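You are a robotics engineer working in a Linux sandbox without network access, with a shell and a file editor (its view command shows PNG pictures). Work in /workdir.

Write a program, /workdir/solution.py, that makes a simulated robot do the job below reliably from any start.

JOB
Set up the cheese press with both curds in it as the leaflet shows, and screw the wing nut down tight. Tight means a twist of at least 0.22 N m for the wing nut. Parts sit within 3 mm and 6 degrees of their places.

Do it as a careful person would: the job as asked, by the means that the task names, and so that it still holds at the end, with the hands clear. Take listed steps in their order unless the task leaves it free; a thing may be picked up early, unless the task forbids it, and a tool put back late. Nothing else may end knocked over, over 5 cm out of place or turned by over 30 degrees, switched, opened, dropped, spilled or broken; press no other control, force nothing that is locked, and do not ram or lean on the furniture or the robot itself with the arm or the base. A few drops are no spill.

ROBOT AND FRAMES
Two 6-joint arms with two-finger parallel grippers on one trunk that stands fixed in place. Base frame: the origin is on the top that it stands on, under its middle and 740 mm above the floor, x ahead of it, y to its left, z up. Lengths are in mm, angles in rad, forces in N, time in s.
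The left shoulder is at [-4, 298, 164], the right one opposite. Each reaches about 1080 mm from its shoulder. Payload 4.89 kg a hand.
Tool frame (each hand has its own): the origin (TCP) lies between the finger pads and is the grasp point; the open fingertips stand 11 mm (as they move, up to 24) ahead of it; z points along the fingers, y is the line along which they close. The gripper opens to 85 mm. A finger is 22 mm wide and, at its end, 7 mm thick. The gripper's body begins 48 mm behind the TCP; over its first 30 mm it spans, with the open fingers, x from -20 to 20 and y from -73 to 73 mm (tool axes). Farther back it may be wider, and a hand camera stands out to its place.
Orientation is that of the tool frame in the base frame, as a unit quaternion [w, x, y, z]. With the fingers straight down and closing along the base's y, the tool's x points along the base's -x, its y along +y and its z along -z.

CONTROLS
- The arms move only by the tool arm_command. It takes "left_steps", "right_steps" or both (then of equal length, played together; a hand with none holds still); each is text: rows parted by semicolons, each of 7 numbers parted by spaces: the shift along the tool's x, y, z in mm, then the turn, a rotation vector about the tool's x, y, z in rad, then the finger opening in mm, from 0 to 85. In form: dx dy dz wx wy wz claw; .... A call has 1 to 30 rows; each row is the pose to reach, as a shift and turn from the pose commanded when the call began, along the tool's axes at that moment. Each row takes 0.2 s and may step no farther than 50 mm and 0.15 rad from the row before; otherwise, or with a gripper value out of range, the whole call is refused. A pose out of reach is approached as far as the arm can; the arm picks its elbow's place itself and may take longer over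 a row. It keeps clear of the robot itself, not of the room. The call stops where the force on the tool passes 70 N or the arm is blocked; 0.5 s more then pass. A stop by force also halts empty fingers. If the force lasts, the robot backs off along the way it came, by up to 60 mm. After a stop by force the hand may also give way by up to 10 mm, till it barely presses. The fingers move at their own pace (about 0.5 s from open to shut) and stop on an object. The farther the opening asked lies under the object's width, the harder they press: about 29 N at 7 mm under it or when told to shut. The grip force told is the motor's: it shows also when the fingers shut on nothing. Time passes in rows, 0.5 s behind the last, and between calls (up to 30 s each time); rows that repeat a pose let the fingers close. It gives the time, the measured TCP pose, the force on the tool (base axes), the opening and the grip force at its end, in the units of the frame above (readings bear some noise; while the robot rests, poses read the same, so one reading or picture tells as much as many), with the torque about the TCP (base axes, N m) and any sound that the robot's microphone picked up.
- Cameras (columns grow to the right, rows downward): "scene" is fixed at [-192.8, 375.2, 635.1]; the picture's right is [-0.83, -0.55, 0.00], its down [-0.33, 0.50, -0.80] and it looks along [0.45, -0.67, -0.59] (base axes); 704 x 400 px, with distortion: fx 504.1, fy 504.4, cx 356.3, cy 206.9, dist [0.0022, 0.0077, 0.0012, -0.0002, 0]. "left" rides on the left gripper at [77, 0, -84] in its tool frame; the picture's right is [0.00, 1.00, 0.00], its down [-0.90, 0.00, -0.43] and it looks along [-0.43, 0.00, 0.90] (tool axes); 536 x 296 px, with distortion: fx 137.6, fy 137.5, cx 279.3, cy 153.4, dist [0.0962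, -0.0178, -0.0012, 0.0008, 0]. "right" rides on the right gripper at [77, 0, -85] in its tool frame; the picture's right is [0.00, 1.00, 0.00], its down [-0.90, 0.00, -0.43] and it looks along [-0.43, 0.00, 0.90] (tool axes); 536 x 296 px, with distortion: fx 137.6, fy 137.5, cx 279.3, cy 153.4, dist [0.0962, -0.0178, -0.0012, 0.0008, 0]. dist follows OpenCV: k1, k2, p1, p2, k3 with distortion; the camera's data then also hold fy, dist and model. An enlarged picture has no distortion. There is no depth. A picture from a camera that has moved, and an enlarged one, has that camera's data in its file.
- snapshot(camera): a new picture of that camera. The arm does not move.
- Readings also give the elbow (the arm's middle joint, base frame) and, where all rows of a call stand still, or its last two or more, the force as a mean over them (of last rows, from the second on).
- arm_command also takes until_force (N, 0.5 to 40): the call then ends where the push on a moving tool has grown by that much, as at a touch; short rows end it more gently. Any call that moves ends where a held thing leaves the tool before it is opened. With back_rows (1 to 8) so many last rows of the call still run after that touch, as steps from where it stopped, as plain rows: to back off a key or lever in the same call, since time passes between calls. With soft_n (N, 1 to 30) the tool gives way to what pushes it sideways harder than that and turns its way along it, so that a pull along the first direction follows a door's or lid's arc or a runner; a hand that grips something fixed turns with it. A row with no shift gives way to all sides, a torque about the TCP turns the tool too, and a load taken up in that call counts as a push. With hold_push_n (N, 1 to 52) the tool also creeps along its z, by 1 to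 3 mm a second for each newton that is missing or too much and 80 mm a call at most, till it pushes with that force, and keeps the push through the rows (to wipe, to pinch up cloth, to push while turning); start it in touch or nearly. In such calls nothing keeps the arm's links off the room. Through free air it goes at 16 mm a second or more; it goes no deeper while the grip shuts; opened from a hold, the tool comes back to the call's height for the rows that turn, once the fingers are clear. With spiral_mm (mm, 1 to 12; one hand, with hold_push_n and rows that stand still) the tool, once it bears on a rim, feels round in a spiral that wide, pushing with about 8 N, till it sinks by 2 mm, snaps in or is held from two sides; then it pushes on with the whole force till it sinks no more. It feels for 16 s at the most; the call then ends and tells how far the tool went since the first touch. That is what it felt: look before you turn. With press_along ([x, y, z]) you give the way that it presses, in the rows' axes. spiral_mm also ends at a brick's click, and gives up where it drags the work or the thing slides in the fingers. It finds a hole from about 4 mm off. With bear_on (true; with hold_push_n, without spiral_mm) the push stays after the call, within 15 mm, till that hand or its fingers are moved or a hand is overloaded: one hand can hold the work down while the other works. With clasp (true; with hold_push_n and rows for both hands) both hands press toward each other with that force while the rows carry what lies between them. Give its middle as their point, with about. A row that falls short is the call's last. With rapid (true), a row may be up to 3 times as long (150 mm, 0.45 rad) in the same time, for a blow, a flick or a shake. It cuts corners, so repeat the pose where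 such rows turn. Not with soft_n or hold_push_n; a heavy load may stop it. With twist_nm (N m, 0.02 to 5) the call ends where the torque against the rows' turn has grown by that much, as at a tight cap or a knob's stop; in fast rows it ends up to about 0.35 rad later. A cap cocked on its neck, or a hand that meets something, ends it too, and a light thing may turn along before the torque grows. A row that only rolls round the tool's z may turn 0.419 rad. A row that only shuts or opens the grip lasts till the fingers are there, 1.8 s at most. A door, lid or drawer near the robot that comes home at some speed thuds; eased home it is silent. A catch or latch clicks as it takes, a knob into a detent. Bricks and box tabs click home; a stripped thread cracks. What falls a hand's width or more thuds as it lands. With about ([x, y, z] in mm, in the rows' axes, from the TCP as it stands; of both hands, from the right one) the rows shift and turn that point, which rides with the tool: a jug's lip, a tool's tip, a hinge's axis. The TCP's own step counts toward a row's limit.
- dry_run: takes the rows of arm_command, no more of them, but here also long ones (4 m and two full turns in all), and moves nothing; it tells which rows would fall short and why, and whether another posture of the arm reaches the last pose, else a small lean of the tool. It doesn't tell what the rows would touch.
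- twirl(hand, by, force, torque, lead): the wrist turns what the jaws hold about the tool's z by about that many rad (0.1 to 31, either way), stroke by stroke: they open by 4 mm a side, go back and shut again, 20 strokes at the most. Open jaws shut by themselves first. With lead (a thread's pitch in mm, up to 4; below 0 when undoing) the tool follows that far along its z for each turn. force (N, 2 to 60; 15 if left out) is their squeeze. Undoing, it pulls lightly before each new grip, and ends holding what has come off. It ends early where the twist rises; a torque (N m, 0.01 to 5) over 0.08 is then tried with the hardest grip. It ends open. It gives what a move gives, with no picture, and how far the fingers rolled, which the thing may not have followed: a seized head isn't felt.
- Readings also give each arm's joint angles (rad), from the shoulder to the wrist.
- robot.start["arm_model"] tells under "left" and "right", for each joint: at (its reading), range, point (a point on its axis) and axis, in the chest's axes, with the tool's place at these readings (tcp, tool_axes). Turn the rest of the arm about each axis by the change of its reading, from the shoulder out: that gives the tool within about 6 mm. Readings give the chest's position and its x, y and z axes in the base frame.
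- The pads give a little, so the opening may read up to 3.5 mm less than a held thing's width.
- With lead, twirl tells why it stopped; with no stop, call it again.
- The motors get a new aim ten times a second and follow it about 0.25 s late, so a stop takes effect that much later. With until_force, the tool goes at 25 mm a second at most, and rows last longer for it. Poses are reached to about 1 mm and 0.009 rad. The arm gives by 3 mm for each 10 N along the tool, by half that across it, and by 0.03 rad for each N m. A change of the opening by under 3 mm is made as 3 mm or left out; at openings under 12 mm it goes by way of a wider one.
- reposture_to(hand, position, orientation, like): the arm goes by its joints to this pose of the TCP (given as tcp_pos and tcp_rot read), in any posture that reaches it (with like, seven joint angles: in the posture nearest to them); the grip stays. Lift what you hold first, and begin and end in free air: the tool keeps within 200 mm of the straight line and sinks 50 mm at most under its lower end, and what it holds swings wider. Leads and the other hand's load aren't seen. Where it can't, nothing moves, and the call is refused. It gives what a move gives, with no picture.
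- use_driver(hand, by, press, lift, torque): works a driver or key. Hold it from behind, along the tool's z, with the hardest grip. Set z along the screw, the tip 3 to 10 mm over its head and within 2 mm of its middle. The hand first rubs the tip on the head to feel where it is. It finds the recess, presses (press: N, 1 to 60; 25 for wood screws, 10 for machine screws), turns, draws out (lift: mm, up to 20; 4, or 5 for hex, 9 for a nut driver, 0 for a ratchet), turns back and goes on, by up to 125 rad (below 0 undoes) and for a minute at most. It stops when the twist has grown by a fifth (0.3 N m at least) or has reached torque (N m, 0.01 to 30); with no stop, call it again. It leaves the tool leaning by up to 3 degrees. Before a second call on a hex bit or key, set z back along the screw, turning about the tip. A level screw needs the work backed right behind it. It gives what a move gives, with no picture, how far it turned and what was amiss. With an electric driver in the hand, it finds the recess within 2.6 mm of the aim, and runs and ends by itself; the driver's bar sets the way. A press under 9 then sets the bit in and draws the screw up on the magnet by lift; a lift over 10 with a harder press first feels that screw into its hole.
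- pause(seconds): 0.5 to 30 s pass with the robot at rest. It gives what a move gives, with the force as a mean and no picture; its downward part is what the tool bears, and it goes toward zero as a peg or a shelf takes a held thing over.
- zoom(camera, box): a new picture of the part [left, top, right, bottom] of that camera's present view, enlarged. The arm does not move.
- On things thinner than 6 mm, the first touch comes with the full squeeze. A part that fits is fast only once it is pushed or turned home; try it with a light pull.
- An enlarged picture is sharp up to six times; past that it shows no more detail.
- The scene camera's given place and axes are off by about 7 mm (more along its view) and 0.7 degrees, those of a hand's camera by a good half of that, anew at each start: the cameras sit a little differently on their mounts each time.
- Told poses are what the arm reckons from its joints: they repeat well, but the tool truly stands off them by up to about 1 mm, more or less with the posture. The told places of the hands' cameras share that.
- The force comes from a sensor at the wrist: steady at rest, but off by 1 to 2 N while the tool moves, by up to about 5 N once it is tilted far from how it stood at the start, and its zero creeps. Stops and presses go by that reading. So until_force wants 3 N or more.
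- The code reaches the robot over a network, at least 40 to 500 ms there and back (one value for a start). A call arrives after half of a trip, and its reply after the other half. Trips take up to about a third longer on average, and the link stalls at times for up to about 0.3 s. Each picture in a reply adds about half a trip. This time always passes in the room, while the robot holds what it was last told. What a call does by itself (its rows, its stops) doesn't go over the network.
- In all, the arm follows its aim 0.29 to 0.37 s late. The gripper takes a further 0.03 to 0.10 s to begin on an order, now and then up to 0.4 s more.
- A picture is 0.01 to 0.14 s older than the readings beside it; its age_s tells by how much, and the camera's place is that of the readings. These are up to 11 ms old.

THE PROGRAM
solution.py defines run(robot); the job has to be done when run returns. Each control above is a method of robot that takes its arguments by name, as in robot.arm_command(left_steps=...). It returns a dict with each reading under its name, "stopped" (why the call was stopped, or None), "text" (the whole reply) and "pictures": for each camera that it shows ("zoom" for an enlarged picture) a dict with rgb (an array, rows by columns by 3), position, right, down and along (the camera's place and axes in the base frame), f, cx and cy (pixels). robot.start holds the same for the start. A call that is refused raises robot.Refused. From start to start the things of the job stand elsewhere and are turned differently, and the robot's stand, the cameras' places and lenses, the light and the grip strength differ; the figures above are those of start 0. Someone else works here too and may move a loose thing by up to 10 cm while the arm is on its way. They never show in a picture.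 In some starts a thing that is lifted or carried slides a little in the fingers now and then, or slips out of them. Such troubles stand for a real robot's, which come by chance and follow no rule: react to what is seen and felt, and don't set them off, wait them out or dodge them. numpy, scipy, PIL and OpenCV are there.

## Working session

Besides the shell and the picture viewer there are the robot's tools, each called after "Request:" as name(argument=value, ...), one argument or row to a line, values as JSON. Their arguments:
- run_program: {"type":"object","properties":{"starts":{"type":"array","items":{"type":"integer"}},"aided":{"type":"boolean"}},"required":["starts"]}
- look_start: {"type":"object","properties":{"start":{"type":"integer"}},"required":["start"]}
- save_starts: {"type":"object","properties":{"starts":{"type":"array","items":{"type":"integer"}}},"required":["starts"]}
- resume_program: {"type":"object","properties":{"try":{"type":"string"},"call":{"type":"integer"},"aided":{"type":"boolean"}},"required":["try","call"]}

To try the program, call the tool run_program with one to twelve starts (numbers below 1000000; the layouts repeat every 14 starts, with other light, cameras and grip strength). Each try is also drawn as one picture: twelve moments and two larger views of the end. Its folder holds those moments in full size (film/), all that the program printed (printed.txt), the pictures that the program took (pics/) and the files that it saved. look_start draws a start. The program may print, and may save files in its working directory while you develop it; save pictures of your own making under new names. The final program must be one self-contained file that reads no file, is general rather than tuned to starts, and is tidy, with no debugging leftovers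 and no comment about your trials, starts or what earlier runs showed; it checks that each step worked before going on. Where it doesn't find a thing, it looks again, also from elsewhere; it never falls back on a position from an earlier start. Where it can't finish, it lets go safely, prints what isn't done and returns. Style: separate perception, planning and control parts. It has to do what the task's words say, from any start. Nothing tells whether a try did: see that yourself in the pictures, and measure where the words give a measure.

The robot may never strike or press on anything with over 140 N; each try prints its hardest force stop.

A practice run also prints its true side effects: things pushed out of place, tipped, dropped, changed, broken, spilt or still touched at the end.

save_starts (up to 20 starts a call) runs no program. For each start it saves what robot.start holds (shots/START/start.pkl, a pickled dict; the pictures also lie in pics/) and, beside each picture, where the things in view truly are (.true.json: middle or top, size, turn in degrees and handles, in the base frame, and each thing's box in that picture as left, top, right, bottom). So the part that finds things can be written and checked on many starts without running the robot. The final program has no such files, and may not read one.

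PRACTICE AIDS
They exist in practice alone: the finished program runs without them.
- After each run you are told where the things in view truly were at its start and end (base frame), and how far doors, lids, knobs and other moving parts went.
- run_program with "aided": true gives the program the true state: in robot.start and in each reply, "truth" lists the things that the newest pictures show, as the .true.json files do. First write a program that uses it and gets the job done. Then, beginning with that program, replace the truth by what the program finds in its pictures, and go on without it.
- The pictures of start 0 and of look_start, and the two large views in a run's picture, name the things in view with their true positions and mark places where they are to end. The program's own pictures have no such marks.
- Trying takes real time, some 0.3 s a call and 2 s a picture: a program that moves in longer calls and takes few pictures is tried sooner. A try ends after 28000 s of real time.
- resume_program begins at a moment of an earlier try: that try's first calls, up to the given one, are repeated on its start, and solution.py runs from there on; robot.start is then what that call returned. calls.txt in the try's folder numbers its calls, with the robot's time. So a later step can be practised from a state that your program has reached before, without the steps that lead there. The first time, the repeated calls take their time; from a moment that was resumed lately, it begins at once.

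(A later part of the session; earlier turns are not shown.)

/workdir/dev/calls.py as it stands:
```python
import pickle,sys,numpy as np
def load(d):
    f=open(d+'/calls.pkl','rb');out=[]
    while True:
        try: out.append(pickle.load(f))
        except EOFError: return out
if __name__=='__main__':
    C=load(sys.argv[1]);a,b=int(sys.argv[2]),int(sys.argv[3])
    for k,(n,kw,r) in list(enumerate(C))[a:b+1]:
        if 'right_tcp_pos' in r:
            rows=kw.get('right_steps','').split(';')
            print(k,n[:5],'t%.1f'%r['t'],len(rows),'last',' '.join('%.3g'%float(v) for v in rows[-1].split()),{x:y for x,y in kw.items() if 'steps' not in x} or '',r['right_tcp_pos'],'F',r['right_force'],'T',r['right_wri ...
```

```bash
cd /workdir; cmp dev/final.py solution.py && echo same; cp -r src dev/src_033; cat dev/kin.py; cat dev/ed.py; cat src/s2a_arm.py
```

```text
same
"""offline planner test: no physics, no pictures"""
import sys,re
from drv import *
import drv
from data import FILES,tag
sol.log=lambda *a,**k: (NOTES.append(' '.join(map(fmt,a))) if a[0] in('aside','no route') or (a[0]=='grasp' and (a[3]>1 or a[2].cost)) else None)
NOTES=[]
class KHand(Hand):
    def __init__(s,arm):
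        s.arm=arm;s.aim=s.pose=tool_down([480,-300,380],0);s.opening=s.width=85;s.holding=False;s.force=s.torque=np.zeros(3);s.rowsn=0
    def play(s,poses,**o):
        for p in poses:
            if s.arm.solve(p) is None: NOTES.append('UNREACH '+ps(p));break
        s.rowsn+=len(poses);s.aim=s.pose=poses[-1]
    def move(s,*legs,step=40.):
        path=[s.aim]
        for leg in legs: path+=paced(path[-1],leg,step)
        s.play(path)
    def set_fingers(s,o): s.opening=s.width=o
    def grip(s,w): s.opening=w-8;s.width=w;s.holding=True;return True
    def cradle(s,w): s.opening=s.width=w-5.3;s.holding=True;return True
    def feel(s,goal,speed,force=4.): s.play([goal]);return False
class K(Workshop):
    def look(s,*a,**k): return None
    def refit(s,*a,**k): pass
    def check_load(s,**k): pass
    def skim(s,tool,hold): NOTES.append('skim');return s.reach_in(tool)
    def take_stock(s): s.survey(SURVEY)
    def stroke(s,nut,sweep,before):
        if sweep<PI-.01: NOTES.append('sweep %.2f'%sweep)
        s.hand.play([screwed(s.hand.aim,nut.pose,sweep)]);nut.pose=screwed(nut.pose,nut.pose,sweep);return .5*(nut.pose[2,3]<WASHER_TOP),nut.pose[2,3]<WASHER_TOP
    def align_press(s,v): pass
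FX=pickle.load(open('../runs/025_start10/state_103_trouble.pkl','rb'))
def make(t,seed):
    parts,clutter=LOADER(t)
    w=K.__new__(K);w.arm=Arm(FX['start'],'right');w.hand=KHand(w.arm);w.fixtures=FX['fixtures'];w.clutter=clutter;w.built={};w.load=w.hold=None;w.overview=[];w.table_corners=np.float32([[-100,-510],[690,-510],[690,330],[-100,330]])
    w.press=[p for p in parts if p.shape is PRESS][0];w.props=[p for p in parts if p.shape in(SLATE,PEG_BLOCK)];w.loose=[p for p in parts if p.shape in HOLDS]
    rs=np.random.default_rng(seed)
    if seed:
        for k in range(3):
            p=[w.press,*w.loose][rs.integers(len(w.loose)+1) if k else 0]
            if abs(p.pose[2,3])>3 or lean_of(p.pose)>.05: continue
            other=cKDTree(np.vstack([clutter]+[q.cloud for q in parts if q is not p])[:,:2])
            for _ in range(60):
                a=rs.uniform(0,2*PI);d=rs.uniform(30,100);T=shift(d*np.cos(a),d*np.sin(a))@p.pose@turn(Z*rs.uniform(-.4,.4));c=apply(T,p.shape.cloud)[:,:2]
                if other.query(c)[0].min()>8 and length(c-[60,-420]).min()>85 and length(c).min()>70 and c[:,0].min()>20:
                    p.pose=T;NOTES.append('moved %s to %s'%(p.shape.name,T[:2,3].round()));break
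    return w
def LOADER(t):
    d=pickle.load(open(f'det_{t}.pkl','rb'))
    return [Part(SH[n],p) for n,p in d[1]],d[2]
if __name__=='__main__':
  for seed in map(int,sys.argv[1].split(',')):
    for t in (sys.argv[2:] or map(tag,FILES)):
        NOTES.clear();w=make(t,seed);t0=time.time();res='ok'
        try:
            for seat in LEAFLET:
                w.fit_part(seat)
                if seat.shape is CURD:
                    n=w.hand.rowsn;w.nudge(seat,shift(.1))
                    if n==w.hand.rowsn: NOTES.append('NO NUDGE')
            w.tighten()
        except Trouble as e: res='FAIL %s: %s'%(seat.shape.name,e)
        keep=NOTES if res!='ok' else [n for n in NOTES if not n.startswith(('grasp','moved'))]
        print('layout',int(t)%14,'tag',t,'seed',seed,res,'cpu %.0f'%(time.time()-t0),'rows',w.hand.rowsn,'|',' ; '.join(re.sub(r'Hold\(.*cost=([\d.]+)\)',r'h\1',n) for n in keep[-7:]),flush=True)
def sub(f,a,b):
    f='/workdir/src/'+[x for x in __import__('os').listdir('/workdir/src') if x.startswith(f)][0]
    s=open(f).read(); assert s.count(a)==1,(f,a,s.count(a)); open(f,'w').write(s.replace(a,b))


# ======================================================================================
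# PLANNING
# ======================================================================================

# The mast between the arms, as capsules: two end points and a radius.
MAST = np.array([(0, 0, 0, 0, 0, 60, 52), (-70, 0, 108, 66, 0, 108, 28), (5, 0, 105, -170, 0, 890, 22)], float)


def capsule_distance(points, capsules):
    """How far each point lies outside the nearest capsule."""
    start, axis = capsules[:, :3], capsules[:, 3:6] - capsules[:, :3]
    offset = points[:, None] - start
    share = np.clip((offset * axis).sum(axis=-1) / (axis * axis).sum(axis=-1), 0, 1)
    return (length(offset - share[..., None] * axis) - capsules[:, 6]).min(axis=1)


def beads(capsules, spacing=25.0):
    """Centres and radii of balls that fill the capsules."""
    centres = [np.linspace(c[:3], c[3:6], int(length(c[3:6] - c[:3]) / spacing) + 2) for c in capsules]
    return np.vstack(centres), np.concatenate([np.full(len(p), c[6]) for p, c in zip(centres, capsules)])


class Arm:
    """Kinematics of one arm with the elbow up and the wrist reaching outward."""

    def __init__(self, start, hand):
        chain = start["arm_model"][hand]
        joints = np.array(chain["point"])[[0, 1, 3, 4, 5, 6]]
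        self.limits = np.array(chain["range"])[[0, 1, 3, 4, 5, 6]]
        self.mirror = np.diag([1.0, 1.0 if hand == "right" else -1.0, 1.0, 1.0])
        self.foot = joints[0] + start["chest position"]
        across = np.array(chain["axis"][1])
        reach = [length(np.cross(b - a, across)) for a, b in zip(joints[1:3], joints[2:4])]
        self.upper, self.fore = reach
        self.side = abs((joints[4] - joints[0]) @ across)
        self.knuckle = abs((joints[5] - joints[4]) @ chain["axis"][5])
        self.hand = abs((chain["tcp"] - joints[4]) @ chain["axis"][6])

    def frames(self, joints):
        """Poses of the shoulder, the elbow, the two wrist joints and the tool."""
        swing, lift, bend, pitch, roll, twist = joints
        shoulder = turn(Z * swing)
        elbow = shoulder @ turn(Y * lift) @ shift(z=self.upper)
        wrist = elbow @ turn(Y * bend) @ shift(z=self.fore) @ turn(-Y * pitch)
        centre = wrist @ shift(self.knuckle, self.side)
        tool = centre @ turn(X * (PI / 2 - roll)) @ turn(Y * PI) @ turn(Z * twist) @ shift(z=self.hand)
        return [shift(*self.foot) @ self.mirror @ frame @ self.mirror
                for frame in (shoulder, elbow, wrist, centre, tool)]

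    def tool(self, joints):
        return self.frames(joints)[-1]

    def solve(self, tool, room=0.04):
        """The joint angles for a tool pose, or None where it isn't reached with that much room in each joint."""
        tool = self.mirror @ shift(*-self.foot) @ tool @ self.mirror
        centre = tool[:3, 3] - self.hand * tool[:3, 2]
        if length(centre[:2]) < self.side + 20:
            return None
        swing = np.arctan2(centre[1], centre[0]) - np.arcsin(self.side / length(centre[:2]))
        tool = turn(-Z * swing) @ tool
        approach = tool[:3, 2]
        dip = np.arctan2(-approach[0], -approach[2])
        roll = np.arccos(np.clip(approach[1], -1, 1))
        twist = yaw_of(inverse(turn(Y * dip) @ turn(X * (PI / 2 - roll)) @ turn(Y * PI)) @ tool)
        wrist = tool[:3, 3] - self.hand * approach - self.knuckle * turn(Y * dip)[:3, 0]
        cosine = (wrist[0] ** 2 + wrist[2] ** 2 - self.upper ** 2 - self.fore ** 2) / (2 * self.upper * self.fore)
        if abs(cosine) > 0.97:
            return None
        bend = np.arccos(cosine)
        lift = np.arctan2(wrist[0], wrist[2]) - np.arctan2(self.fore * np.sin(bend), self.upper + self.fore * cosine)
        joints = np.array([swing, lift, bend, lift + bend - dip, roll, twist])
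        inside = (joints > self.limits[:, 0] + room) & (joints < self.limits[:, 1] - room)
        return joints if inside.all() and 0.35 < roll < PI - 0.35 else None

    def sweep(self, start, goal):
        """Poses from start to goal: a straight line if it is short, else by the joints. None if out of reach."""
        first, last = self.solve(start, -0.05), self.solve(goal)
        if first is None or last is None:
            return None
        count = int(max(length((goal - start)[:3, 3]) / 25, abs(last - first).max() / 0.15)) + 1
        if count <= 7 and length(rotation_of(inverse(start) @ goal)) < 0.5:
            return [between(start, goal, k / count) for k in range(1, count + 1)]
        return [self.tool(first + (last - first) * k / count) for k in range(1, count)] + [goal]

    def capsules(self, joints):
        """The links: the first four up to the elbow, the last three the wrist."""
        shoulder, elbow, wrist, centre, tool = self.frames(joints)
        inward = Y * self.mirror[1, 1]

        def link(frame, start, other, end, radius):
            return [*apply(frame, start), *apply(other, end), radius]

        return np.array([link(shoulder, -150 * Z, shoulder, 20 * Z, 62),
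                         link(shoulder, 38 * inward, shoulder, 158 * inward, 60),
                         link(shoulder, 138 * inward, elbow, 138 * inward, 50),
                         link(elbow, 27 * inward, elbow, 147 * inward, 55),
                         link(elbow, 7 * inward, wrist, 7 * inward, 38),
                         link(wrist, -13 * inward, wrist, 127 * inward, 40),
                         link(wrist, self.side * inward - 10 * X, centre, 10 * X, 40),
                         link(tool, -(self.hand + 20) * Z, tool, -165 * Z, 40)])
```

```bash
cd /workdir; cat src/s1a_fit.py
```

```text
# ======================================================================================
# PERCEPTION
# ======================================================================================

def camera_pose(picture):
    """The camera's pose as the robot tells it."""
    u, _, v = np.linalg.svd(np.array([picture[key] for key in ("right", "down", "along")]).T)
    pose = shift(*picture["position"])
    pose[:3, :3] = u @ v
    return pose


@dataclass
class Mount:
    """How the camera truly sits, relative to its told pose."""
    error: np.ndarray = field(default_factory=lambda: np.eye(4))


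class View:
    """A picture without distortion.

    What is known to stand in its way is given as screens, (solid, pose) pairs, and as balls.
    """

    def __init__(self, picture, mount, screens=(), balls=None):
        self.rgb, self.told, self.mount = picture["rgb"], camera_pose(picture), mount
        self.focal, self.centre = picture["f"], np.array([picture["cx"], picture["cy"]]) - 0.5
        self.screens = list(screens)
        self.open = np.zeros(self.rgb.shape[:2], np.uint8)
        self.open[3:-3, 3:-3] = 1
        if balls:
            self.cover(*balls)
        smooth = cv2.GaussianBlur(self.rgb.astype(np.float32), (0, 0), 0.9)
        red, green, blue = np.log(smooth + 4).transpose(2, 0, 1)
        self.tints = np.dstack([red - green, blue - green, green])
        channels = smooth @ np.array([[0.4, 0.4, 0.4], [1, -1, 0], [0.35, 0.35, -0.7]], np.float32).T
        level = cv2.GaussianBlur(channels[..., 0], (0, 0), 5)[..., None] + 30
        self.slopes = [cv2.Sobel(channels, -1, dx, 1 - dx) / (8 * level) for dx in (1, 0)]
        self.grain = float(np.percentile(np.hypot(*map(length, self.slopes)), 35))

    @property
    def camera(self):
        return self.told @ self.mount.error

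    @property
    def eye(self):
        return self.camera[:3, 3]

    def project(self, points):
        local = apply(inverse(self.camera), points)
        return local[..., :2] / np.maximum(local[..., 2:], 1) * self.focal + self.centre

    def rays(self, pixels):
        flat = (np.asarray(pixels, float) - self.centre) / self.focal
        return np.concatenate([flat, np.ones_like(flat[..., :1])], axis=-1) @ self.camera[:3, :3].T

    def cover(self, centres, radii):
        height, width = self.open.shape
        rays = unit(self.rays(np.dstack(np.meshgrid(np.arange(1.5, width, 4), np.arange(1.5, height, 4)))))
        offsets = centres - self.eye
        clear = (rays @ offsets.T < np.sqrt(np.maximum(length(offsets) ** 2 - radii ** 2, 0))).all(axis=2)
        self.open &= np.kron(clear, np.ones((4, 4), np.uint8))[:height, :width]

    def sample(self, points):
        """The pixels (rows, columns) at which the points show, and whether they do."""
        pixels = np.rint(self.project(points)).astype(int).clip(0, np.array(self.open.shape[::-1]) - 1)
        index = pixels[..., 1], pixels[..., 0]
        return index, self.open[index] > 0

    def sees(self, points, screens=()):
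        return self.sample(points)[1] & ~hidden(points, self.eye, [*self.screens, *screens])

    def edges(self, pixels, normals, reach):
        """Offsets (px) and weights of the clearest edges that cross each normal."""
        steps = np.arange(-reach, reach + 0.1, 0.5)
        grid = (pixels[:, None] + steps[:, None] * normals[:, None]).astype(np.float32)
        dx, dy = (cv2.remap(slope, grid[..., 0], grid[..., 1], cv2.INTER_CUBIC) for slope in self.slopes)
        nx, ny = normals.T[..., None, None]
        across, along = length(dx * nx + dy * ny), length(dy * nx - dx * ny)
        before, middle, after = across[:, :-2], across[:, 1:-1], across[:, 2:]
        clear = np.maximum(middle - 1.5 * along[:, 1:-1] - self.grain, 0)
        weight = np.where((middle > before) & (middle >= after), clear / (clear + 0.006 + self.grain), 0)
        offset = steps[1:-1] + 0.25 * (after - before) / np.maximum(2 * middle - before - after, 1e-9)
        best = np.argsort(-weight, axis=1)[:, :8]
        return np.take_along_axis(offset, best, 1).clip(-reach, reach), np.take_along_axis(weight, best, 1)


def hidden(points, eye, screens, grow=1.0):
    """Which points lie behind one of the (solid, pose) pairs."""
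    result = np.zeros(len(points), bool)
    for solid, pose in screens:
        back = inverse(pose)
        result |= solid.hides(apply(back, points), apply(back, eye), grow)
    return result


class Trace:
    """A shape's outline in a view and the edges found near it, measured in mm across the line of sight."""

    def __init__(self, shape, pose, view, screens, reach):
        points, tangents = shape.outline(apply(inverse(pose), view.eye))
        points, tangents = apply(pose, points), tangents @ pose[:3, :3].T
        seen = view.sees(points, screens)
        self.points, tangents = points[seen], tangents[seen]
        if not seen.any():
            return
        camera = view.camera
        pixels = view.project(self.points)
        normals = unit(view.project(self.points + 0.1 * tangents) - pixels) @ np.array([[0, 1], [-1, 0]])
        self.pixel = apply(inverse(camera), self.points)[:, 2] / view.focal
        recede = -(normals * (pixels - view.centre)).sum(axis=1) / view.focal
        self.gradient = np.c_[normals, recede] @ camera[:3, :3].T
        offsets, self.weights = view.edges(pixels, normals, int(np.clip(reach / self.pixel.min(), 5, 90)))
        self.offsets = offsets * self.pixel[:, None]

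    def jacobian(self, frame):
        """How the outline moves with shifts along the frame's axes and turns about them."""
        return np.hstack([self.gradient @ frame[:3, :3],
                          np.cross(self.points - frame[:3, 3], self.gradient) @ frame[:3, :3]])


class Evidence:
    """Several traces as one problem, linear in the unknowns."""

    def __init__(self, traces, jacobians):
        self.jacobian = np.vstack(jacobians)
        self.offsets, self.weights = (np.vstack([getattr(t, key) for t in traces]) for key in ("offsets", "weights"))
        self.sigma = np.hypot(0.9 * np.concatenate([t.pixel for t in traces]), 0.15)

    def agreement(self, change, widen=1.0):
        misses = self.offsets - (self.jacobian @ change)[:, None]
        return self.weights * np.exp(-0.5 * (misses / (widen * self.sigma[:, None])) ** 2)

    def search(self, slack):
        """The best change within the slack, by a swarm that draws together."""
        random = np.random.default_rng(0)
        rows = np.arange(len(self.sigma))
        scatter = length(self.jacobian * slack)
        bins = np.linspace(-4, 4, 241)
        swarm = random.normal(size=(2500, len(slack))) * 1.2
        for spread in (0.3, 0.2, 0.13, 0.08, 0.05, 0.03, 0.02):
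            width = np.hypot(self.sigma, 0.7 * spread * scatter)
            span = scatter + self.sigma
            misses = self.offsets[:, None] - (bins * span[:, None])[..., None]
            table = (self.weights[:, None] * np.exp(-0.5 * (misses / width[:, None, None]) ** 2)).max(axis=2)
            cells = np.rint(((swarm * slack) @ self.jacobian.T / span + 4) * 30).astype(int).clip(0, 240)
            score = table[rows, cells].mean(axis=1) - 0.004 * (swarm ** 2).sum(axis=1)
            best = swarm[np.argsort(-score)[:30]]
            swarm = np.vstack([best, np.repeat(best, 25, axis=0) + random.normal(size=(750, len(slack))) * spread])
        return best[0] * slack

    def settle(self, slack, done):
        """The change that brings the outline onto its nearest edges; done is the change made so far."""
        change = np.zeros(len(slack))
        scaled = self.jacobian * slack
        for widen in (2.0, 1.6, 1.3, 1.0, 1.0):
            agreement = self.agreement(change, widen)
            nearest = agreement.argmax(axis=1)[:, None]
            weight = np.take_along_axis(agreement, nearest, 1)[:, 0] / self.sigma ** 2 / 3
            target = np.take_along_axis(self.offsets, nearest, 1)[:, 0]
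            change = slack * np.linalg.solve(scaled.T * weight @ scaled + np.eye(len(slack)),
                                             scaled.T * weight @ target - done / np.maximum(slack, 1e-9))
        return change


def nudged(pose, frame, change):
    return frame @ shift(*change[:3]) @ turn(change[3:]) @ inverse(frame) @ pose


def spun(part, angle):
    """The part's pose after a turn about the vertical through its middle."""
    return nudged(part.pose, shift(*part.middle), np.r_[0, 0, 0, Z * angle])


def fit(shape, pose, views, slack, frame=None, screens=()):
    """Fit a shape's outline to the views, starting at pose.

    slack tells how far it may shift along and turn about the axes of frame (by default the base's
    axes at the part's middle). Returns the pose and the share of the outline that lies on edges.
    """
    slack, done = np.array(slack, float), np.zeros(6)
    if frame is None:
        frame = shift(*apply(pose, Z * shape.height / 2))
    wide = 3 * (length(slack[:3]) + length(slack[3:]) * shape.radius / 2)
    for reach in (wide, 2.0, 1.0, 1.0):
        traces = [t for t in (Trace(shape, pose, view, screens, reach) for view in views) if len(t.points)]
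        if sum(len(t.points) for t in traces) < 20:
            return pose, 0.0
        evidence = Evidence(traces, [t.jacobian(frame) for t in traces])
        change = evidence.search(slack) if reach is wide else evidence.settle(slack, done)
        pose, done = nudged(pose, frame, change), done + change
    return pose, float(evidence.agreement(change, 1.3).max(axis=1).mean())


def best_fit(shape, guesses, *arguments, **options):
    return max((fit(shape, guess, *arguments, **options) for guess in guesses), key=lambda found: found[1])


def calibrate(mount, sightings):
    """Correct the camera's mount so that parts fit in all their views at once.

    sightings are (part, its views, its slack). The parts' poses are corrected too. Returns the fit's quality.
    """
    slack = np.concatenate([[4, 4, 4, 0.007, 0.007, 0.007], *(own for _, _, own in sightings)])
    done = np.zeros(len(slack))
    for round_ in range(6):
        traces, jacobians = [], []
        for k, (part, views, _) in enumerate(sightings, 1):
            for view in views:
                seen = part.pose
                if round_ < 2:
                    loose = np.array([4, 4, 2, 0, 0, 0.02 * bool(part.shape.period)]) / (1 + 2 * round_)
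                    seen, quality = fit(part.shape, seen, [view], loose)
                    if quality < 0.35:
                        continue
                trace = Trace(part.shape, seen, view, (), 1.5)
                if len(trace.points) < 20:
                    continue
                jacobian = np.zeros((len(trace.points), len(slack)))
                jacobian[:, :6] = -trace.jacobian(view.camera)
                jacobian[:, 6 * k:6 * k + 6] = trace.jacobian(shift(*part.pose[:3, 3]))
                if round_ < 2:
                    moved = trace.points - apply(part.pose @ inverse(seen), trace.points)
                    trace.offsets = np.tile((moved * trace.gradient).sum(axis=1)[:, None], trace.offsets.shape[1])
                    trace.pixel = trace.pixel + 3.0 / (1 + 4 * round_)
                traces.append(trace)
                jacobians.append(jacobian)
        if not traces:
            return 0.0
        evidence = Evidence(traces, jacobians)
        change = evidence.settle(slack, done)
        done += change
        mount.error = mount.error @ shift(*change[:3]) @ turn(change[3:6])
        for k, (part, _, _) in enumerate(sightings, 1):
            part.pose = nudged(part.pose, shift(*part.pose[:3, 3]), change[6 * k:6 * k + 6])
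    return float(evidence.agreement(change, 1.3).max(axis=1).mean())
```

```bash
cd /workdir/dev; cat slips.py; python3 slips.py ../runs/02[0-9]_* ../runs/03* 2>&1 | cut -c1-200 | tail -60
```

```text
"""when do held parts leave the hand, and how do they end?"""
import sys,re,numpy as np
from calls import load
for d in sys.argv[1:]:
    try: C=load(d);L=open(d+'/log.txt').read().splitlines();P=open(d+'/printed.txt').read()
    except Exception: continue
    for m in re.finditer(r'Trouble: ([^\n]*(?:slipped|between the fingers|come along)[^\n]*)\n\[#(\d+)',P):
        k=int(m[2]);g=[l for l in L if '] grasp' in l and int(l[2:].split(']')[0])<=k]
        if not g or k>=len(C): continue
        name=g[-1].split('grasp ')[1].split(' Hold')[0];k0=int(g[-1][2:].split(']')[0])
        lift=[j for j in range(k0,k+1) if C[j][0]=='zoom' and j>k0+4][:1] or [k]
        press=[t for j in range(k,0,-1) for t in C[j][2].get('truth') or [] if t['name']=='press base'][:1]
        r=[C[j][2] for j in range(k,0,-1) if 'right_tcp_pos' in C[j][2]][0];p=np.array(r['right_tcp_pos'])
        st=[l for l in L if '] stock' in l and int(l[2:].split(']')[0])>k][:1]
        print(d[-11:],'#%d'%k,name,'after %.1f s'%(r['t']-C[lift[0]-1][2].get('t',0)),'z %.0f'%p[2],'to rod %.0f'%np.hypot(*(p[:2]-press[0]['centre'][:2])) if press else '',re.findall(r"\('%s', (\[[^\]]*\], \d+)"%name,st[0]) if st else '')
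026_start42 #472 wing nut after 1.8 s z 43 to rod 133 ['[260.0, -216.0, 10.0], 0']
026_start50 #209 follower after 15.9 s z 135 to rod 153 ['[394.0, -154.0, 100.0], 0', '[223.0, -287.0, 26.0], 0']
026_start50 #354 wing nut after 14.2 s z 138 to rod 232 []
026_start54 #171 curd after 6.1 s z 156 to rod 314 ['[370.0, -135.0, 52.0], 0', '[162.0, 125.0, 21.0], 0']
028_start60 #115 whey pan after 5.4 s z 122 to rod 278 ['[182.0, -84.0, 8.0], 0']
028_start60 #276 curd after 12.2 s z 153 to rod 128 ['[396.0, -328.0, 52.0], 0']
028_start61 #162 curd after 6.1 s z 216 to rod 286 ['[406.0, -127.0, 52.0], 0', '[436.0, 87.0, 21.0], 0']
028_start63 #81 cheese mould after 5.3 s z 134 to rod 227 ['[82.0, -272.0, 31.0], 0', '[196.0, -48.0, 33.0], 90']
028_start65 #54 whey pan after 7.1 s z 52 to rod 206 ['[165.0, -124.0, 8.0], 0']
028_start66 #547 wing nut after 9.4 s z 43 to rod 130 ['[283.0, -262.0, 10.0], 0']
028_start67 #348 wing nut after 7.3 s z 222 to rod 102 ['[313.0, -155.0, 11.0], 0']
028_start68 #187 curd after 11.3 s z 154 to rod 93 ['[141.0, 136.0, 21.0], 0']
031_start72 #379 wing nut after 4.6 s z 73 to rod 158 ['[253.0, -256.0, 8.0], 116']
031_start75 #105 cheese mould after 5.7 s z 141 to rod 320 ['[406.0, -129.0, 60.0], 0', '[220.0, 102.0, 31.0], 0']
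031_start78 #266 curd after 7.7 s z 80 to rod 196 ['[275.0, 106.0, 22.0], 0', '[302.0, -352.0, 27.0], 90']
031_start78 #309 curd after 9.3 s z 86 to rod 208 ['[275.0, 105.0, 22.0], 0', '[313.0, -373.0, 27.0], 90']
031_start78 #352 curd after 9.0 s z 87 to rod 224 ['[275.0, 106.0, 22.0], 0', '[325.0, -397.0, 27.0], 90']
031_start78 #395 curd after 8.8 s z 86 to rod 244 
031_start79 #412 spring after 7.8 s z 186 to rod 112 ['[208.0, -91.0, 10.0], 90']
031_start79 #539 washer after 6.5 s z 86 to rod 130 ['[241.0, -205.0, 3.0], 0']
031_start80 #54 whey pan after 5.3 s z 96 to rod 129 ['[247.0, -231.0, 8.0], 0']
031_start81 #171 curd after 97.8 s z 72 to rod 163 ['[287.0, 31.0, 21.0], 0', '[433.0, 87.0, 21.0], 0']
/032_start2 #157 wing nut after 5.8 s z 73 to rod 136 ['[264.0, -179.0, 9.0], 94']
/032_start2 #291 wing nut after 5.6 s z 69 to rod 127 ['[267.0, -175.0, 8.0], 121']
/032_start5 #107 curd after 11.0 s z 56 to rod 149 ['[444.0, 111.0, 21.0], 0', '[317.0, -125.0, 28.0], 90']
/032_start5 #237 curd after 11.1 s z 56 to rod 150 ['[444.0, 111.0, 21.0], 0', '[306.0, -126.0, 21.0], 0']
```

```bash
cd /workdir/runs; for d in 028_start60 028_start68 028_start63 026_start50 031_start79; do echo == $d; cat $d/printed.txt | cut -c1-160 | head -20; done; grep -n "stock\|find curd" 028_start60/log.txt | cut -c1-400 | tail -8;  grep -n "stock\|find curd" 028_start68/log.txt | cut -c1-400 | tail -8
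```

```text
== 028_start60
[#53] slid [ 0.33 -1.1   2.99] [-2.95 -0.04 -0.65] 0.58
[#53] aside [180. -80.   0.]
[#69] aside [180. -80.   0.]
Trouble: the hand has no room to seat the whey pan.
[#75] trouble
   #115 t=270 arm_command STOP stopped in row 5 (right hand): the held thing left the tool; the commanded pose is now the measured one
Trouble: the part slipped out of the fingers.
[#115] trouble
[#214] slid [-4.54 -0.11  2.93] [-0.1  -4.41 -0.01] 0.52
[#225] slid [ 6.04  0.22 11.33] [ 0.22 -3.99  0.02] 0.68
   #269 t=598 arm_command STOP stopped in row 2 (right hand): the held thing left the tool; the commanded pose is now the measured one
Trouble: the part slipped out of the fingers.
[#276] trouble
Trouble: the curd was not found.
[#325] trouble
Trouble: the curd was not found.
[#373] trouble
Trouble: the curd was not found.
[#421] trouble
Trouble: the curd was not found.
== 028_start68
[#43] aside spring False True
[#53] aside [260. -20.   0.]
   #141 t=349 arm_command STOP stopped in row 2 (right hand): the held thing left the tool; the commanded pose is now the measured one
[#142] no grip False [-0.18  0.06 -0.56] 50.80 0.40
Trouble: the curd is not where it was.
[#144] trouble
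Trouble: the part slipped out of the fingers.
[#187] trouble
Trouble: the curd was not found.
[#237] trouble
Trouble: the curd was not found.
[#285] trouble
Trouble: the curd was not found.
[#333] trouble
Trouble: the curd was not found.
[#381] trouble
Stopped: too many attempts went wrong. Not done: putting the curd on, putting the curd on, putting the follower on, putting the follower on, putting the crossba
== 028_start63
   #81 t=181 arm_command STOP stopped in row 6 (right hand): the held thing left the tool; the commanded pose is now the measured one
Trouble: the part slipped out of the fingers.
[#81] trouble
Trouble: the hand can't get at the cheese mould.
[#111] trouble
Trouble: the hand can't get at the cheese mould.
[#139] trouble
Trouble: the hand can't get at the cheese mould.
[#167] trouble
Trouble: the hand can't get at the cheese mould.
[#195] trouble
Trouble: the hand can't get at the cheese mould.
[#223] trouble
Stopped: too many attempts went wrong. Not done: putting the cheese mould on, putting the cheese mould on, putting the curd on, putting the curd on, putting the
== 026_start50
   #152 t=361 arm_command STOP stopped in row 2 (right hand): the held thing left the tool; the commanded pose is now the measured one
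   #209 t=489 arm_command STOP stopped in row 16 (right hand): the held thing left the tool; the commanded pose is now the measured one
Trouble: the part slipped out of the fingers.
[#209] trouble
[#353] aside [ 280. -260.    0.]
   #354 t=817 arm_command STOP stopped in row 12 (right hand): the held thing left the tool; the commanded pose is now the measured one
Trouble: the part slipped out of the fingers.
[#354] trouble
Trouble: the wing nut was not found.
[#403] trouble
Trouble: the wing nut was not found.
[#451] trouble
Trouble: the wing nut was not found.
[#499] trouble
Trouble: the wing nut was not found.
[#547] trouble
Trouble: the wing nut was not found.
[#595] trouble
Stopped: too many attempts went wrong. Not done: putting the wing nut on, tightening the wing nut.
== 031_start79
Trouble: the curd is not where it was.
[#123] trouble
[#226] aside HARNESS lays follower
[#238] aside [ 218.06 -186.73   30.79]
[#284] aside [ 204.55 -159.99   18.81]
Trouble: the follower is not where it was.
[#294] trouble
   #412 t=1041 arm_command STOP stopped in row 8 (right hand): the held thing left the tool; the commanded pose is now the measured one
Trouble: the part slipped out of the fingers.
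[#412] trouble
[#482] aside HARNESS lays washer
[#492] aside [ 240.  -200.     2.5]
   #537 t=1340 arm_command STOP stopped in row 5 (right hand): the held thing left the tool; the commanded pose is now the measured one
[#537] no grip [-0.24 -0.13 16.48] 19.60 0.00
Trouble: the part slipped out of the fingers.
[#539] trouble
   #575 t=1433 arm_command STOP stopped in row 1 (right hand): the force on the tool passed its limit at 78 N (the readings are from after the stop); the comman
[#575] no grip [-0.28 -0.45  0.48] 28.40 0.00
Trouble: the washer is not where it was.
[#577] trouble
201:[#421] find curd 0.21@[532, 312, 33] 0.18@[403, -434, 41] 0.13@[703, 306, 18] 0.12@[710, 307, 28]
207:[#421] stock [('press base', [398.0, -381.0, 89.0], 0), ('whey pan', [399.0, -381.0, 31.0], 0), ('cheese mould', [396.0, -329.0, 59.0], 0), ('cheese mould', [403.0, -432.0, 60.0], 0), ('curd', [396.0, -329.0, 53.0], 0), ('slate', [398.0, -206.0, 3.0], 0), ('peg block', [422.0, -556.0, 4.0], 0), ('follower', [317.0, -564.0, 27.0], 0), ('follower', [194.0, -565.0, 27.0], 0), ('crossbar', [367.0,
215:[#469] find curd 0.18@[536, 313, 25] 0.17@[403, -434, 46] 0.13@[703, 307, 17] 0.12@[710, 307, 28]
221:[#469] stock [('press base', [398.0, -381.0, 89.0], 0), ('whey pan', [399.0, -381.0, 31.0], 0), ('cheese mould', [396.0, -329.0, 59.0], 0), ('cheese mould', [403.0, -432.0, 60.0], 0), ('curd', [396.0, -329.0, 53.0], 0), ('slate', [398.0, -206.0, 3.0], 0), ('peg block', [422.0, -556.0, 4.0], 0), ('follower', [317.0, -564.0, 27.0], 0), ('follower', [194.0, -565.0, 27.0], 0), ('crossbar', [367.0,
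228:[#497] find curd 0.24@[703, -694, 29] 0.16@[403, -434, 46] 0.13@[703, 307, 17] 0.12@[711, -690, 26]
234:[#497] stock [('press base', [398.0, -381.0, 89.0], 0), ('whey pan', [399.0, -381.0, 31.0], 0), ('cheese mould', [396.0, -329.0, 59.0], 0), ('cheese mould', [403.0, -432.0, 60.0], 0), ('curd', [396.0, -328.0, 53.0], 0), ('slate', [398.0, -206.0, 4.0], 0), ('peg block', [422.0, -556.0, 4.0], 0), ('follower', [317.0, -564.0, 27.0], 0), ('follower', [194.0, -565.0, 27.0], 0), ('crossbar', [367.0,
239:[#517] find curd 0.17@[403, -435, 46] 0.13@[712, -692, 29] 0.13@[703, 307, 17] 0.12@[710, 307, 28]
245:[#517] stock [('press base', [398.0, -381.0, 89.0], 0), ('whey pan', [399.0, -381.0, 31.0], 0), ('cheese mould', [396.0, -329.0, 59.0], 0), ('cheese mould', [403.0, -432.0, 60.0], 0), ('curd', [396.0, -329.0, 53.0], 0), ('slate', [398.0, -206.0, 3.0], 0), ('peg block', [422.0, -556.0, 4.0], 0), ('follower', [317.0, -564.0, 27.0], 0), ('follower', [193.0, -565.0, 27.0], 0), ('crossbar', [367.0,
150:[#313] find curd 0.64@[141, 137, 19] 0.32@[141, 132, 29] 0.25@[367, -134, 46]
156:[#313] stock [('press base', [368.0, -187.0, 89.0], 0), ('whey pan', [368.0, -187.0, 31.0], 0), ('cheese mould', [367.0, -135.0, 59.0], 0), ('cheese mould', [367.0, -239.0, 59.0], 0), ('slate', [413.0, -3.0, 4.0], 0), ('peg block', [419.0, -367.0, 4.0], 0), ('curd', [141.0, 137.0, 19.0], 0), ('follower', [87.0, -309.0, 26.0], 0), ('follower', [224.0, -337.0, 27.0], 0), ('crossbar', [398.0, -45
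161:[#333] find curd 0.65@[141, 136, 20] 0.30@[141, 132, 28] 0.19@[367, -135, 50]
167:[#333] stock [('press base', [368.0, -187.0, 89.0], 0), ('whey pan', [368.0, -187.0, 31.0], 0), ('cheese mould', [367.0, -135.0, 59.0], 0), ('cheese mould', [368.0, -239.0, 59.0], 0), ('slate', [413.0, -3.0, 3.0], 0), ('peg block', [419.0, -367.0, 3.0], 0), ('curd', [141.0, 136.0, 20.0], 0), ('follower', [87.0, -309.0, 26.0], 0), ('follower', [224.0, -337.0, 27.0], 0), ('crossbar', [398.0, -45
174:[#361] find curd 0.63@[141, 136, 20] 0.30@[141, 133, 28] 0.26@[366, -134, 50]
180:[#361] stock [('press base', [368.0, -187.0, 89.0], 0), ('whey pan', [368.0, -187.0, 31.0], 0), ('cheese mould', [368.0, -135.0, 59.0], 0), ('cheese mould', [368.0, -239.0, 59.0], 0), ('slate', [413.0, -3.0, 4.0], 0), ('peg block', [419.0, -367.0, 4.0], 0), ('curd', [141.0, 136.0, 20.0], 0), ('follower', [87.0, -309.0, 26.0], 0), ('follower', [224.0, -337.0, 27.0], 0), ('crossbar', [398.0, -45
185:[#381] find curd 0.64@[141, 136, 20] 0.30@[141, 133, 27] 0.21@[366, -132, 50]
191:[#381] stock [('press base', [368.0, -187.0, 89.0], 0), ('whey pan', [368.0, -187.0, 31.0], 0), ('cheese mould', [368.0, -135.0, 59.0], 0), ('cheese mould', [368.0, -239.0, 59.0], 0), ('slate', [413.0, -3.0, 3.0], 0), ('peg block', [419.0, -367.0, 3.0], 0), ('curd', [141.0, 136.0, 20.0], 0), ('follower', [87.0, -309.0, 26.0], 0), ('follower', [224.0, -337.0, 27.0], 0), ('crossbar', [398.0, -45
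```

```bash
cd /workdir/dev; cat > lastpos.py <<'E'
import sys
from calls import load
for d,name in zip(sys.argv[1::2],sys.argv[2::2]):
    C=load(d);prev=None
    for k,c in enumerate(C):
        T=[tuple(t['centre']) for t in c[2].get('truth') or [] if t['name']==name]
        for t in T:
            if prev is None or t not in prev[-6:]: print(d[-11:],k,t);prev=(prev or [])+[t]
E
python3 lastpos.py ../runs/028_start60 curd ../runs/028_start68 curd | tail -40
```

```text
028_start68 318 (141.0, 136.0, 21.0)
028_start68 320 (330.0, 160.0, 351.0)
028_start68 322 (150.0, 92.0, 351.0)
028_start68 323 (151.0, 92.0, 351.0)
028_start68 324 (240.0, -108.0, 351.0)
028_start68 326 (370.0, -308.0, 351.0)
028_start68 328 (379.0, -505.0, 352.0)
028_start68 328 (141.0, 136.0, 21.0)
028_start68 330 (404.0, -662.0, 351.0)
028_start68 331 (404.0, -661.0, 351.0)
028_start68 332 (117.0, -745.0, 352.0)
028_start68 334 (225.0, -706.0, 352.0)
028_start68 336 (359.0, -560.0, 352.0)
028_start68 338 (524.0, -544.0, 351.0)
028_start68 338 (141.0, 136.0, 21.0)
028_start68 340 (631.0, -521.0, 351.0)
028_start68 342 (700.0, -420.0, 351.0)
028_start68 344 (688.0, -216.0, 351.0)
028_start68 346 (595.0, 62.0, 351.0)
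028_start68 348 (458.0, 55.0, 351.0)
028_start68 350 (270.0, 99.0, 351.0)
028_start68 350 (141.0, 136.0, 21.0)
028_start68 352 (381.0, -64.0, 351.0)
028_start68 354 (173.0, -110.0, 351.0)
028_start68 356 (313.0, -208.0, 351.0)
028_start68 357 (313.0, -208.0, 352.0)
028_start68 358 (385.0, -362.0, 352.0)
028_start68 360 (524.0, -296.0, 351.0)
028_start68 360 (141.0, 136.0, 21.0)
028_start68 362 (480.0, -420.0, 352.0)
028_start68 364 (404.0, -179.0, 351.0)
028_start68 366 (580.0, -119.0, 351.0)
028_start68 368 (330.0, 160.0, 352.0)
028_start68 370 (150.0, 92.0, 351.0)
028_start68 372 (240.0, -108.0, 352.0)
028_start68 372 (141.0, 136.0, 21.0)
028_start68 374 (371.0, -307.0, 351.0)
028_start68 376 (379.0, -506.0, 351.0)
028_start68 378 (404.0, -661.0, 351.0)
028_start68 380 (117.0, -745.0, 352.0)
```

```bash
cd /workdir/dev; export OMP_NUM_THREADS=1; (python3 u13.py 5 40 nutA foll > /tmp/a.txt &  python3 u13.py 6 40 spring curd > /tmp/b.txt; wait); cat /tmp/a.txt /tmp/b.txt
```

```text
nutA 38 [ 239. -388.] gap 66 foot 182 press 220 -2.4 [ 29.  26.  -3.  83. -27.  76.  30.  30.]
nutA 30 [ 280. -252.] gap 13 foot 277 press 124 2.0 [  7.  -0.   1.  29.  40. 173.  30.  30.]
nutA 32 [ 233. -517.] gap 107 foot 198 press 213 -1.25 [ 29.  26. -22.  21. -28. 319.  30.  30.]
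nutA 40 [ 304. -339.] gap 30 foot 257 press 166 -2.4 [ 24.  -3.   1.  21.  50. 173.  30.  30.]
nutA 31 [ 442. -248.] gap 37 foot 419 press 114 2.0 [ 29.   2.  -1.  31. 168. 173.  30.  30.]
nutA 31 [ 409. -248.] gap 4 foot 389 press 86 -2.4 [  2. -11.  -3.  18. 180. 173.  30.  30.]
nutA 36 [ 313. -279.] gap 21 foot 290 press 114 2.0 [  0.  -2.  -1.  52.  20. 137.  30.  30.]
nutA 33 of 40
foll 35 [ 265. -406.] gap 11 foot 205 press 157 0.8 [-100. -100. -100. -100. -100. -100. -100. -100.]
foll 34 [ 297. -266.] gap 18 foot 283 press 120 -1.57 [  0.  -1.   1.  77.  19. 102.  30.  30.]
foll 36 [ 252. -315.] gap 67 foot 219 press 185 -2.0 [ 29.  26.   5.  87. -11.  74.  30.  30.]
foll 31 [ 225. -249.] gap 21 foot 238 press 127 2.0 [ 16. -10.  -1.  58.  19. 167.  30.  30.]
foll 29 [ 167. -296.] gap 32 foot 164 press 247 0.8 [-100. -100. -100. -100. -100. -100. -100. -100.]
foll 28 [ 325. -316.] gap 8 foot 285 press 141 1.25 [ -2.  13.  -0.  42.  50. 216.  30.  30.]
foll 34 of 40
spring 34 [ 473. -128.] gap 9 foot 506 press 104 1.57 [ -1.  -8.   6.  34. 204. 176.  30.   9.]
spring 34 [488. -91.] gap 17 foot 540 press 140 -2.0 [  3. -14.   2.   3. 163. 173.  30.  -1.]
spring 35 [ 458. -249.] gap 19 foot 433 press 98 -1.57 [  6.  -5.   1.  37. 157. 173.  30.  15.]
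spring 9 [ 266. -194.] gap 28 foot 306 press 101 1.57 [ 15.  -3.   1.  49.  52. 162.  30.  30.]
spring 31 [ 480. -225.] gap 26 foot 463 press 142 0.8 [ 20.  -9.   2.  24. 212. 176.  30.  -1.]
spring 29 [ 265. -349.] gap 17 foot 217 press 200 0.65 [ -1.  14.   1.  27.  81. 198.  30.  30.]
spring 30 [ 482. -396.] gap 3 foot 423 press 227 -0.95 [  1.  -6.   1.  17. 130. 173.  30.   2.]
spring 30 [ 457. -298.] gap 25 foot 415 press 128 -1.57 [  9.  -1.   1.  46. 140. 175.  30.  30.]
spring 34 [ 491. -114.] gap 10 foot 529 press 127 1.57 [ 20. -17.   6.  14. 217. 177.  30.   6.]
spring 29 [ 306. -314.] gap 25 foot 268 press 148 -2.4 [  1.  -8.   2.  20. 124. 185.  30.  30.]
spring 40 [ 450. -135.] gap 10 foot 483 press 95 1.25 [ -3.  -8.   6.  15. 235. 181.  30.  14.]
spring 35 [ 476. -200.] gap 17 foot 471 press 139 1.57 [ 22.  -9.   6.  24. 184. 173.  30.  11.]
spring 33 [ 324. -295.] gap 6 foot 292 press 137 1.25 [ -4.  -6.   6.  60.  -5. 172.  30.  30.]
spring 35 [ 464. -209.] gap 24 foot 456 press 124 1.57 [ 20. -14.   6.  35. 174. 173.  30.  20.]
spring 35 [ 444. -220.] gap 5 foot 433 press 101 1.57 [  2.  -8.   6.  34. 154. 173.  30.  30.]
spring 25 of 40
curd 38 [603.  38.] gap 53 foot 710 press 347 -1.25 [ 26.  -7.  16.  -7. 262. 165.  30.  20.]
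curd 28 [537.  11.] gap 26 foot 643 press 250 2.0 [  2.  -5.  15.  17. 233. 168.  30.   2.]
curd 38 [584. -21.] gap 30 foot 659 press 288 -2.4 [ 17.  -5.  14.  -2. 225. 145.  30.   1.]
curd 35 [483.  41.] gap 26 foot 626 press 348 -0.8 [ 18.  -6.  14.   1. 174. 103.  30.   6.]
curd 41 [561.  18.] gap 18 foot 665 press 228 1.57 [ 20.  -0.  19. -20. 260. 175.  30.  21.]
curd 33 [319. -90.] gap 5 foot 420 press 117 -0.95 [ -1.  16.  15.  74. 222. 125.  30.  30.]
curd 38 [569.  -7.] gap 45 foot 655 press 291 1.25 [ 23. -15.  16.   0. 241. 177.  30.  29.]
curd 30 [530.  80.] gap 43 foot 686 press 306 1.25 [ 29.  21.  16.  -0. 255. 175.  30.  30.]
curd 32 of 40
```

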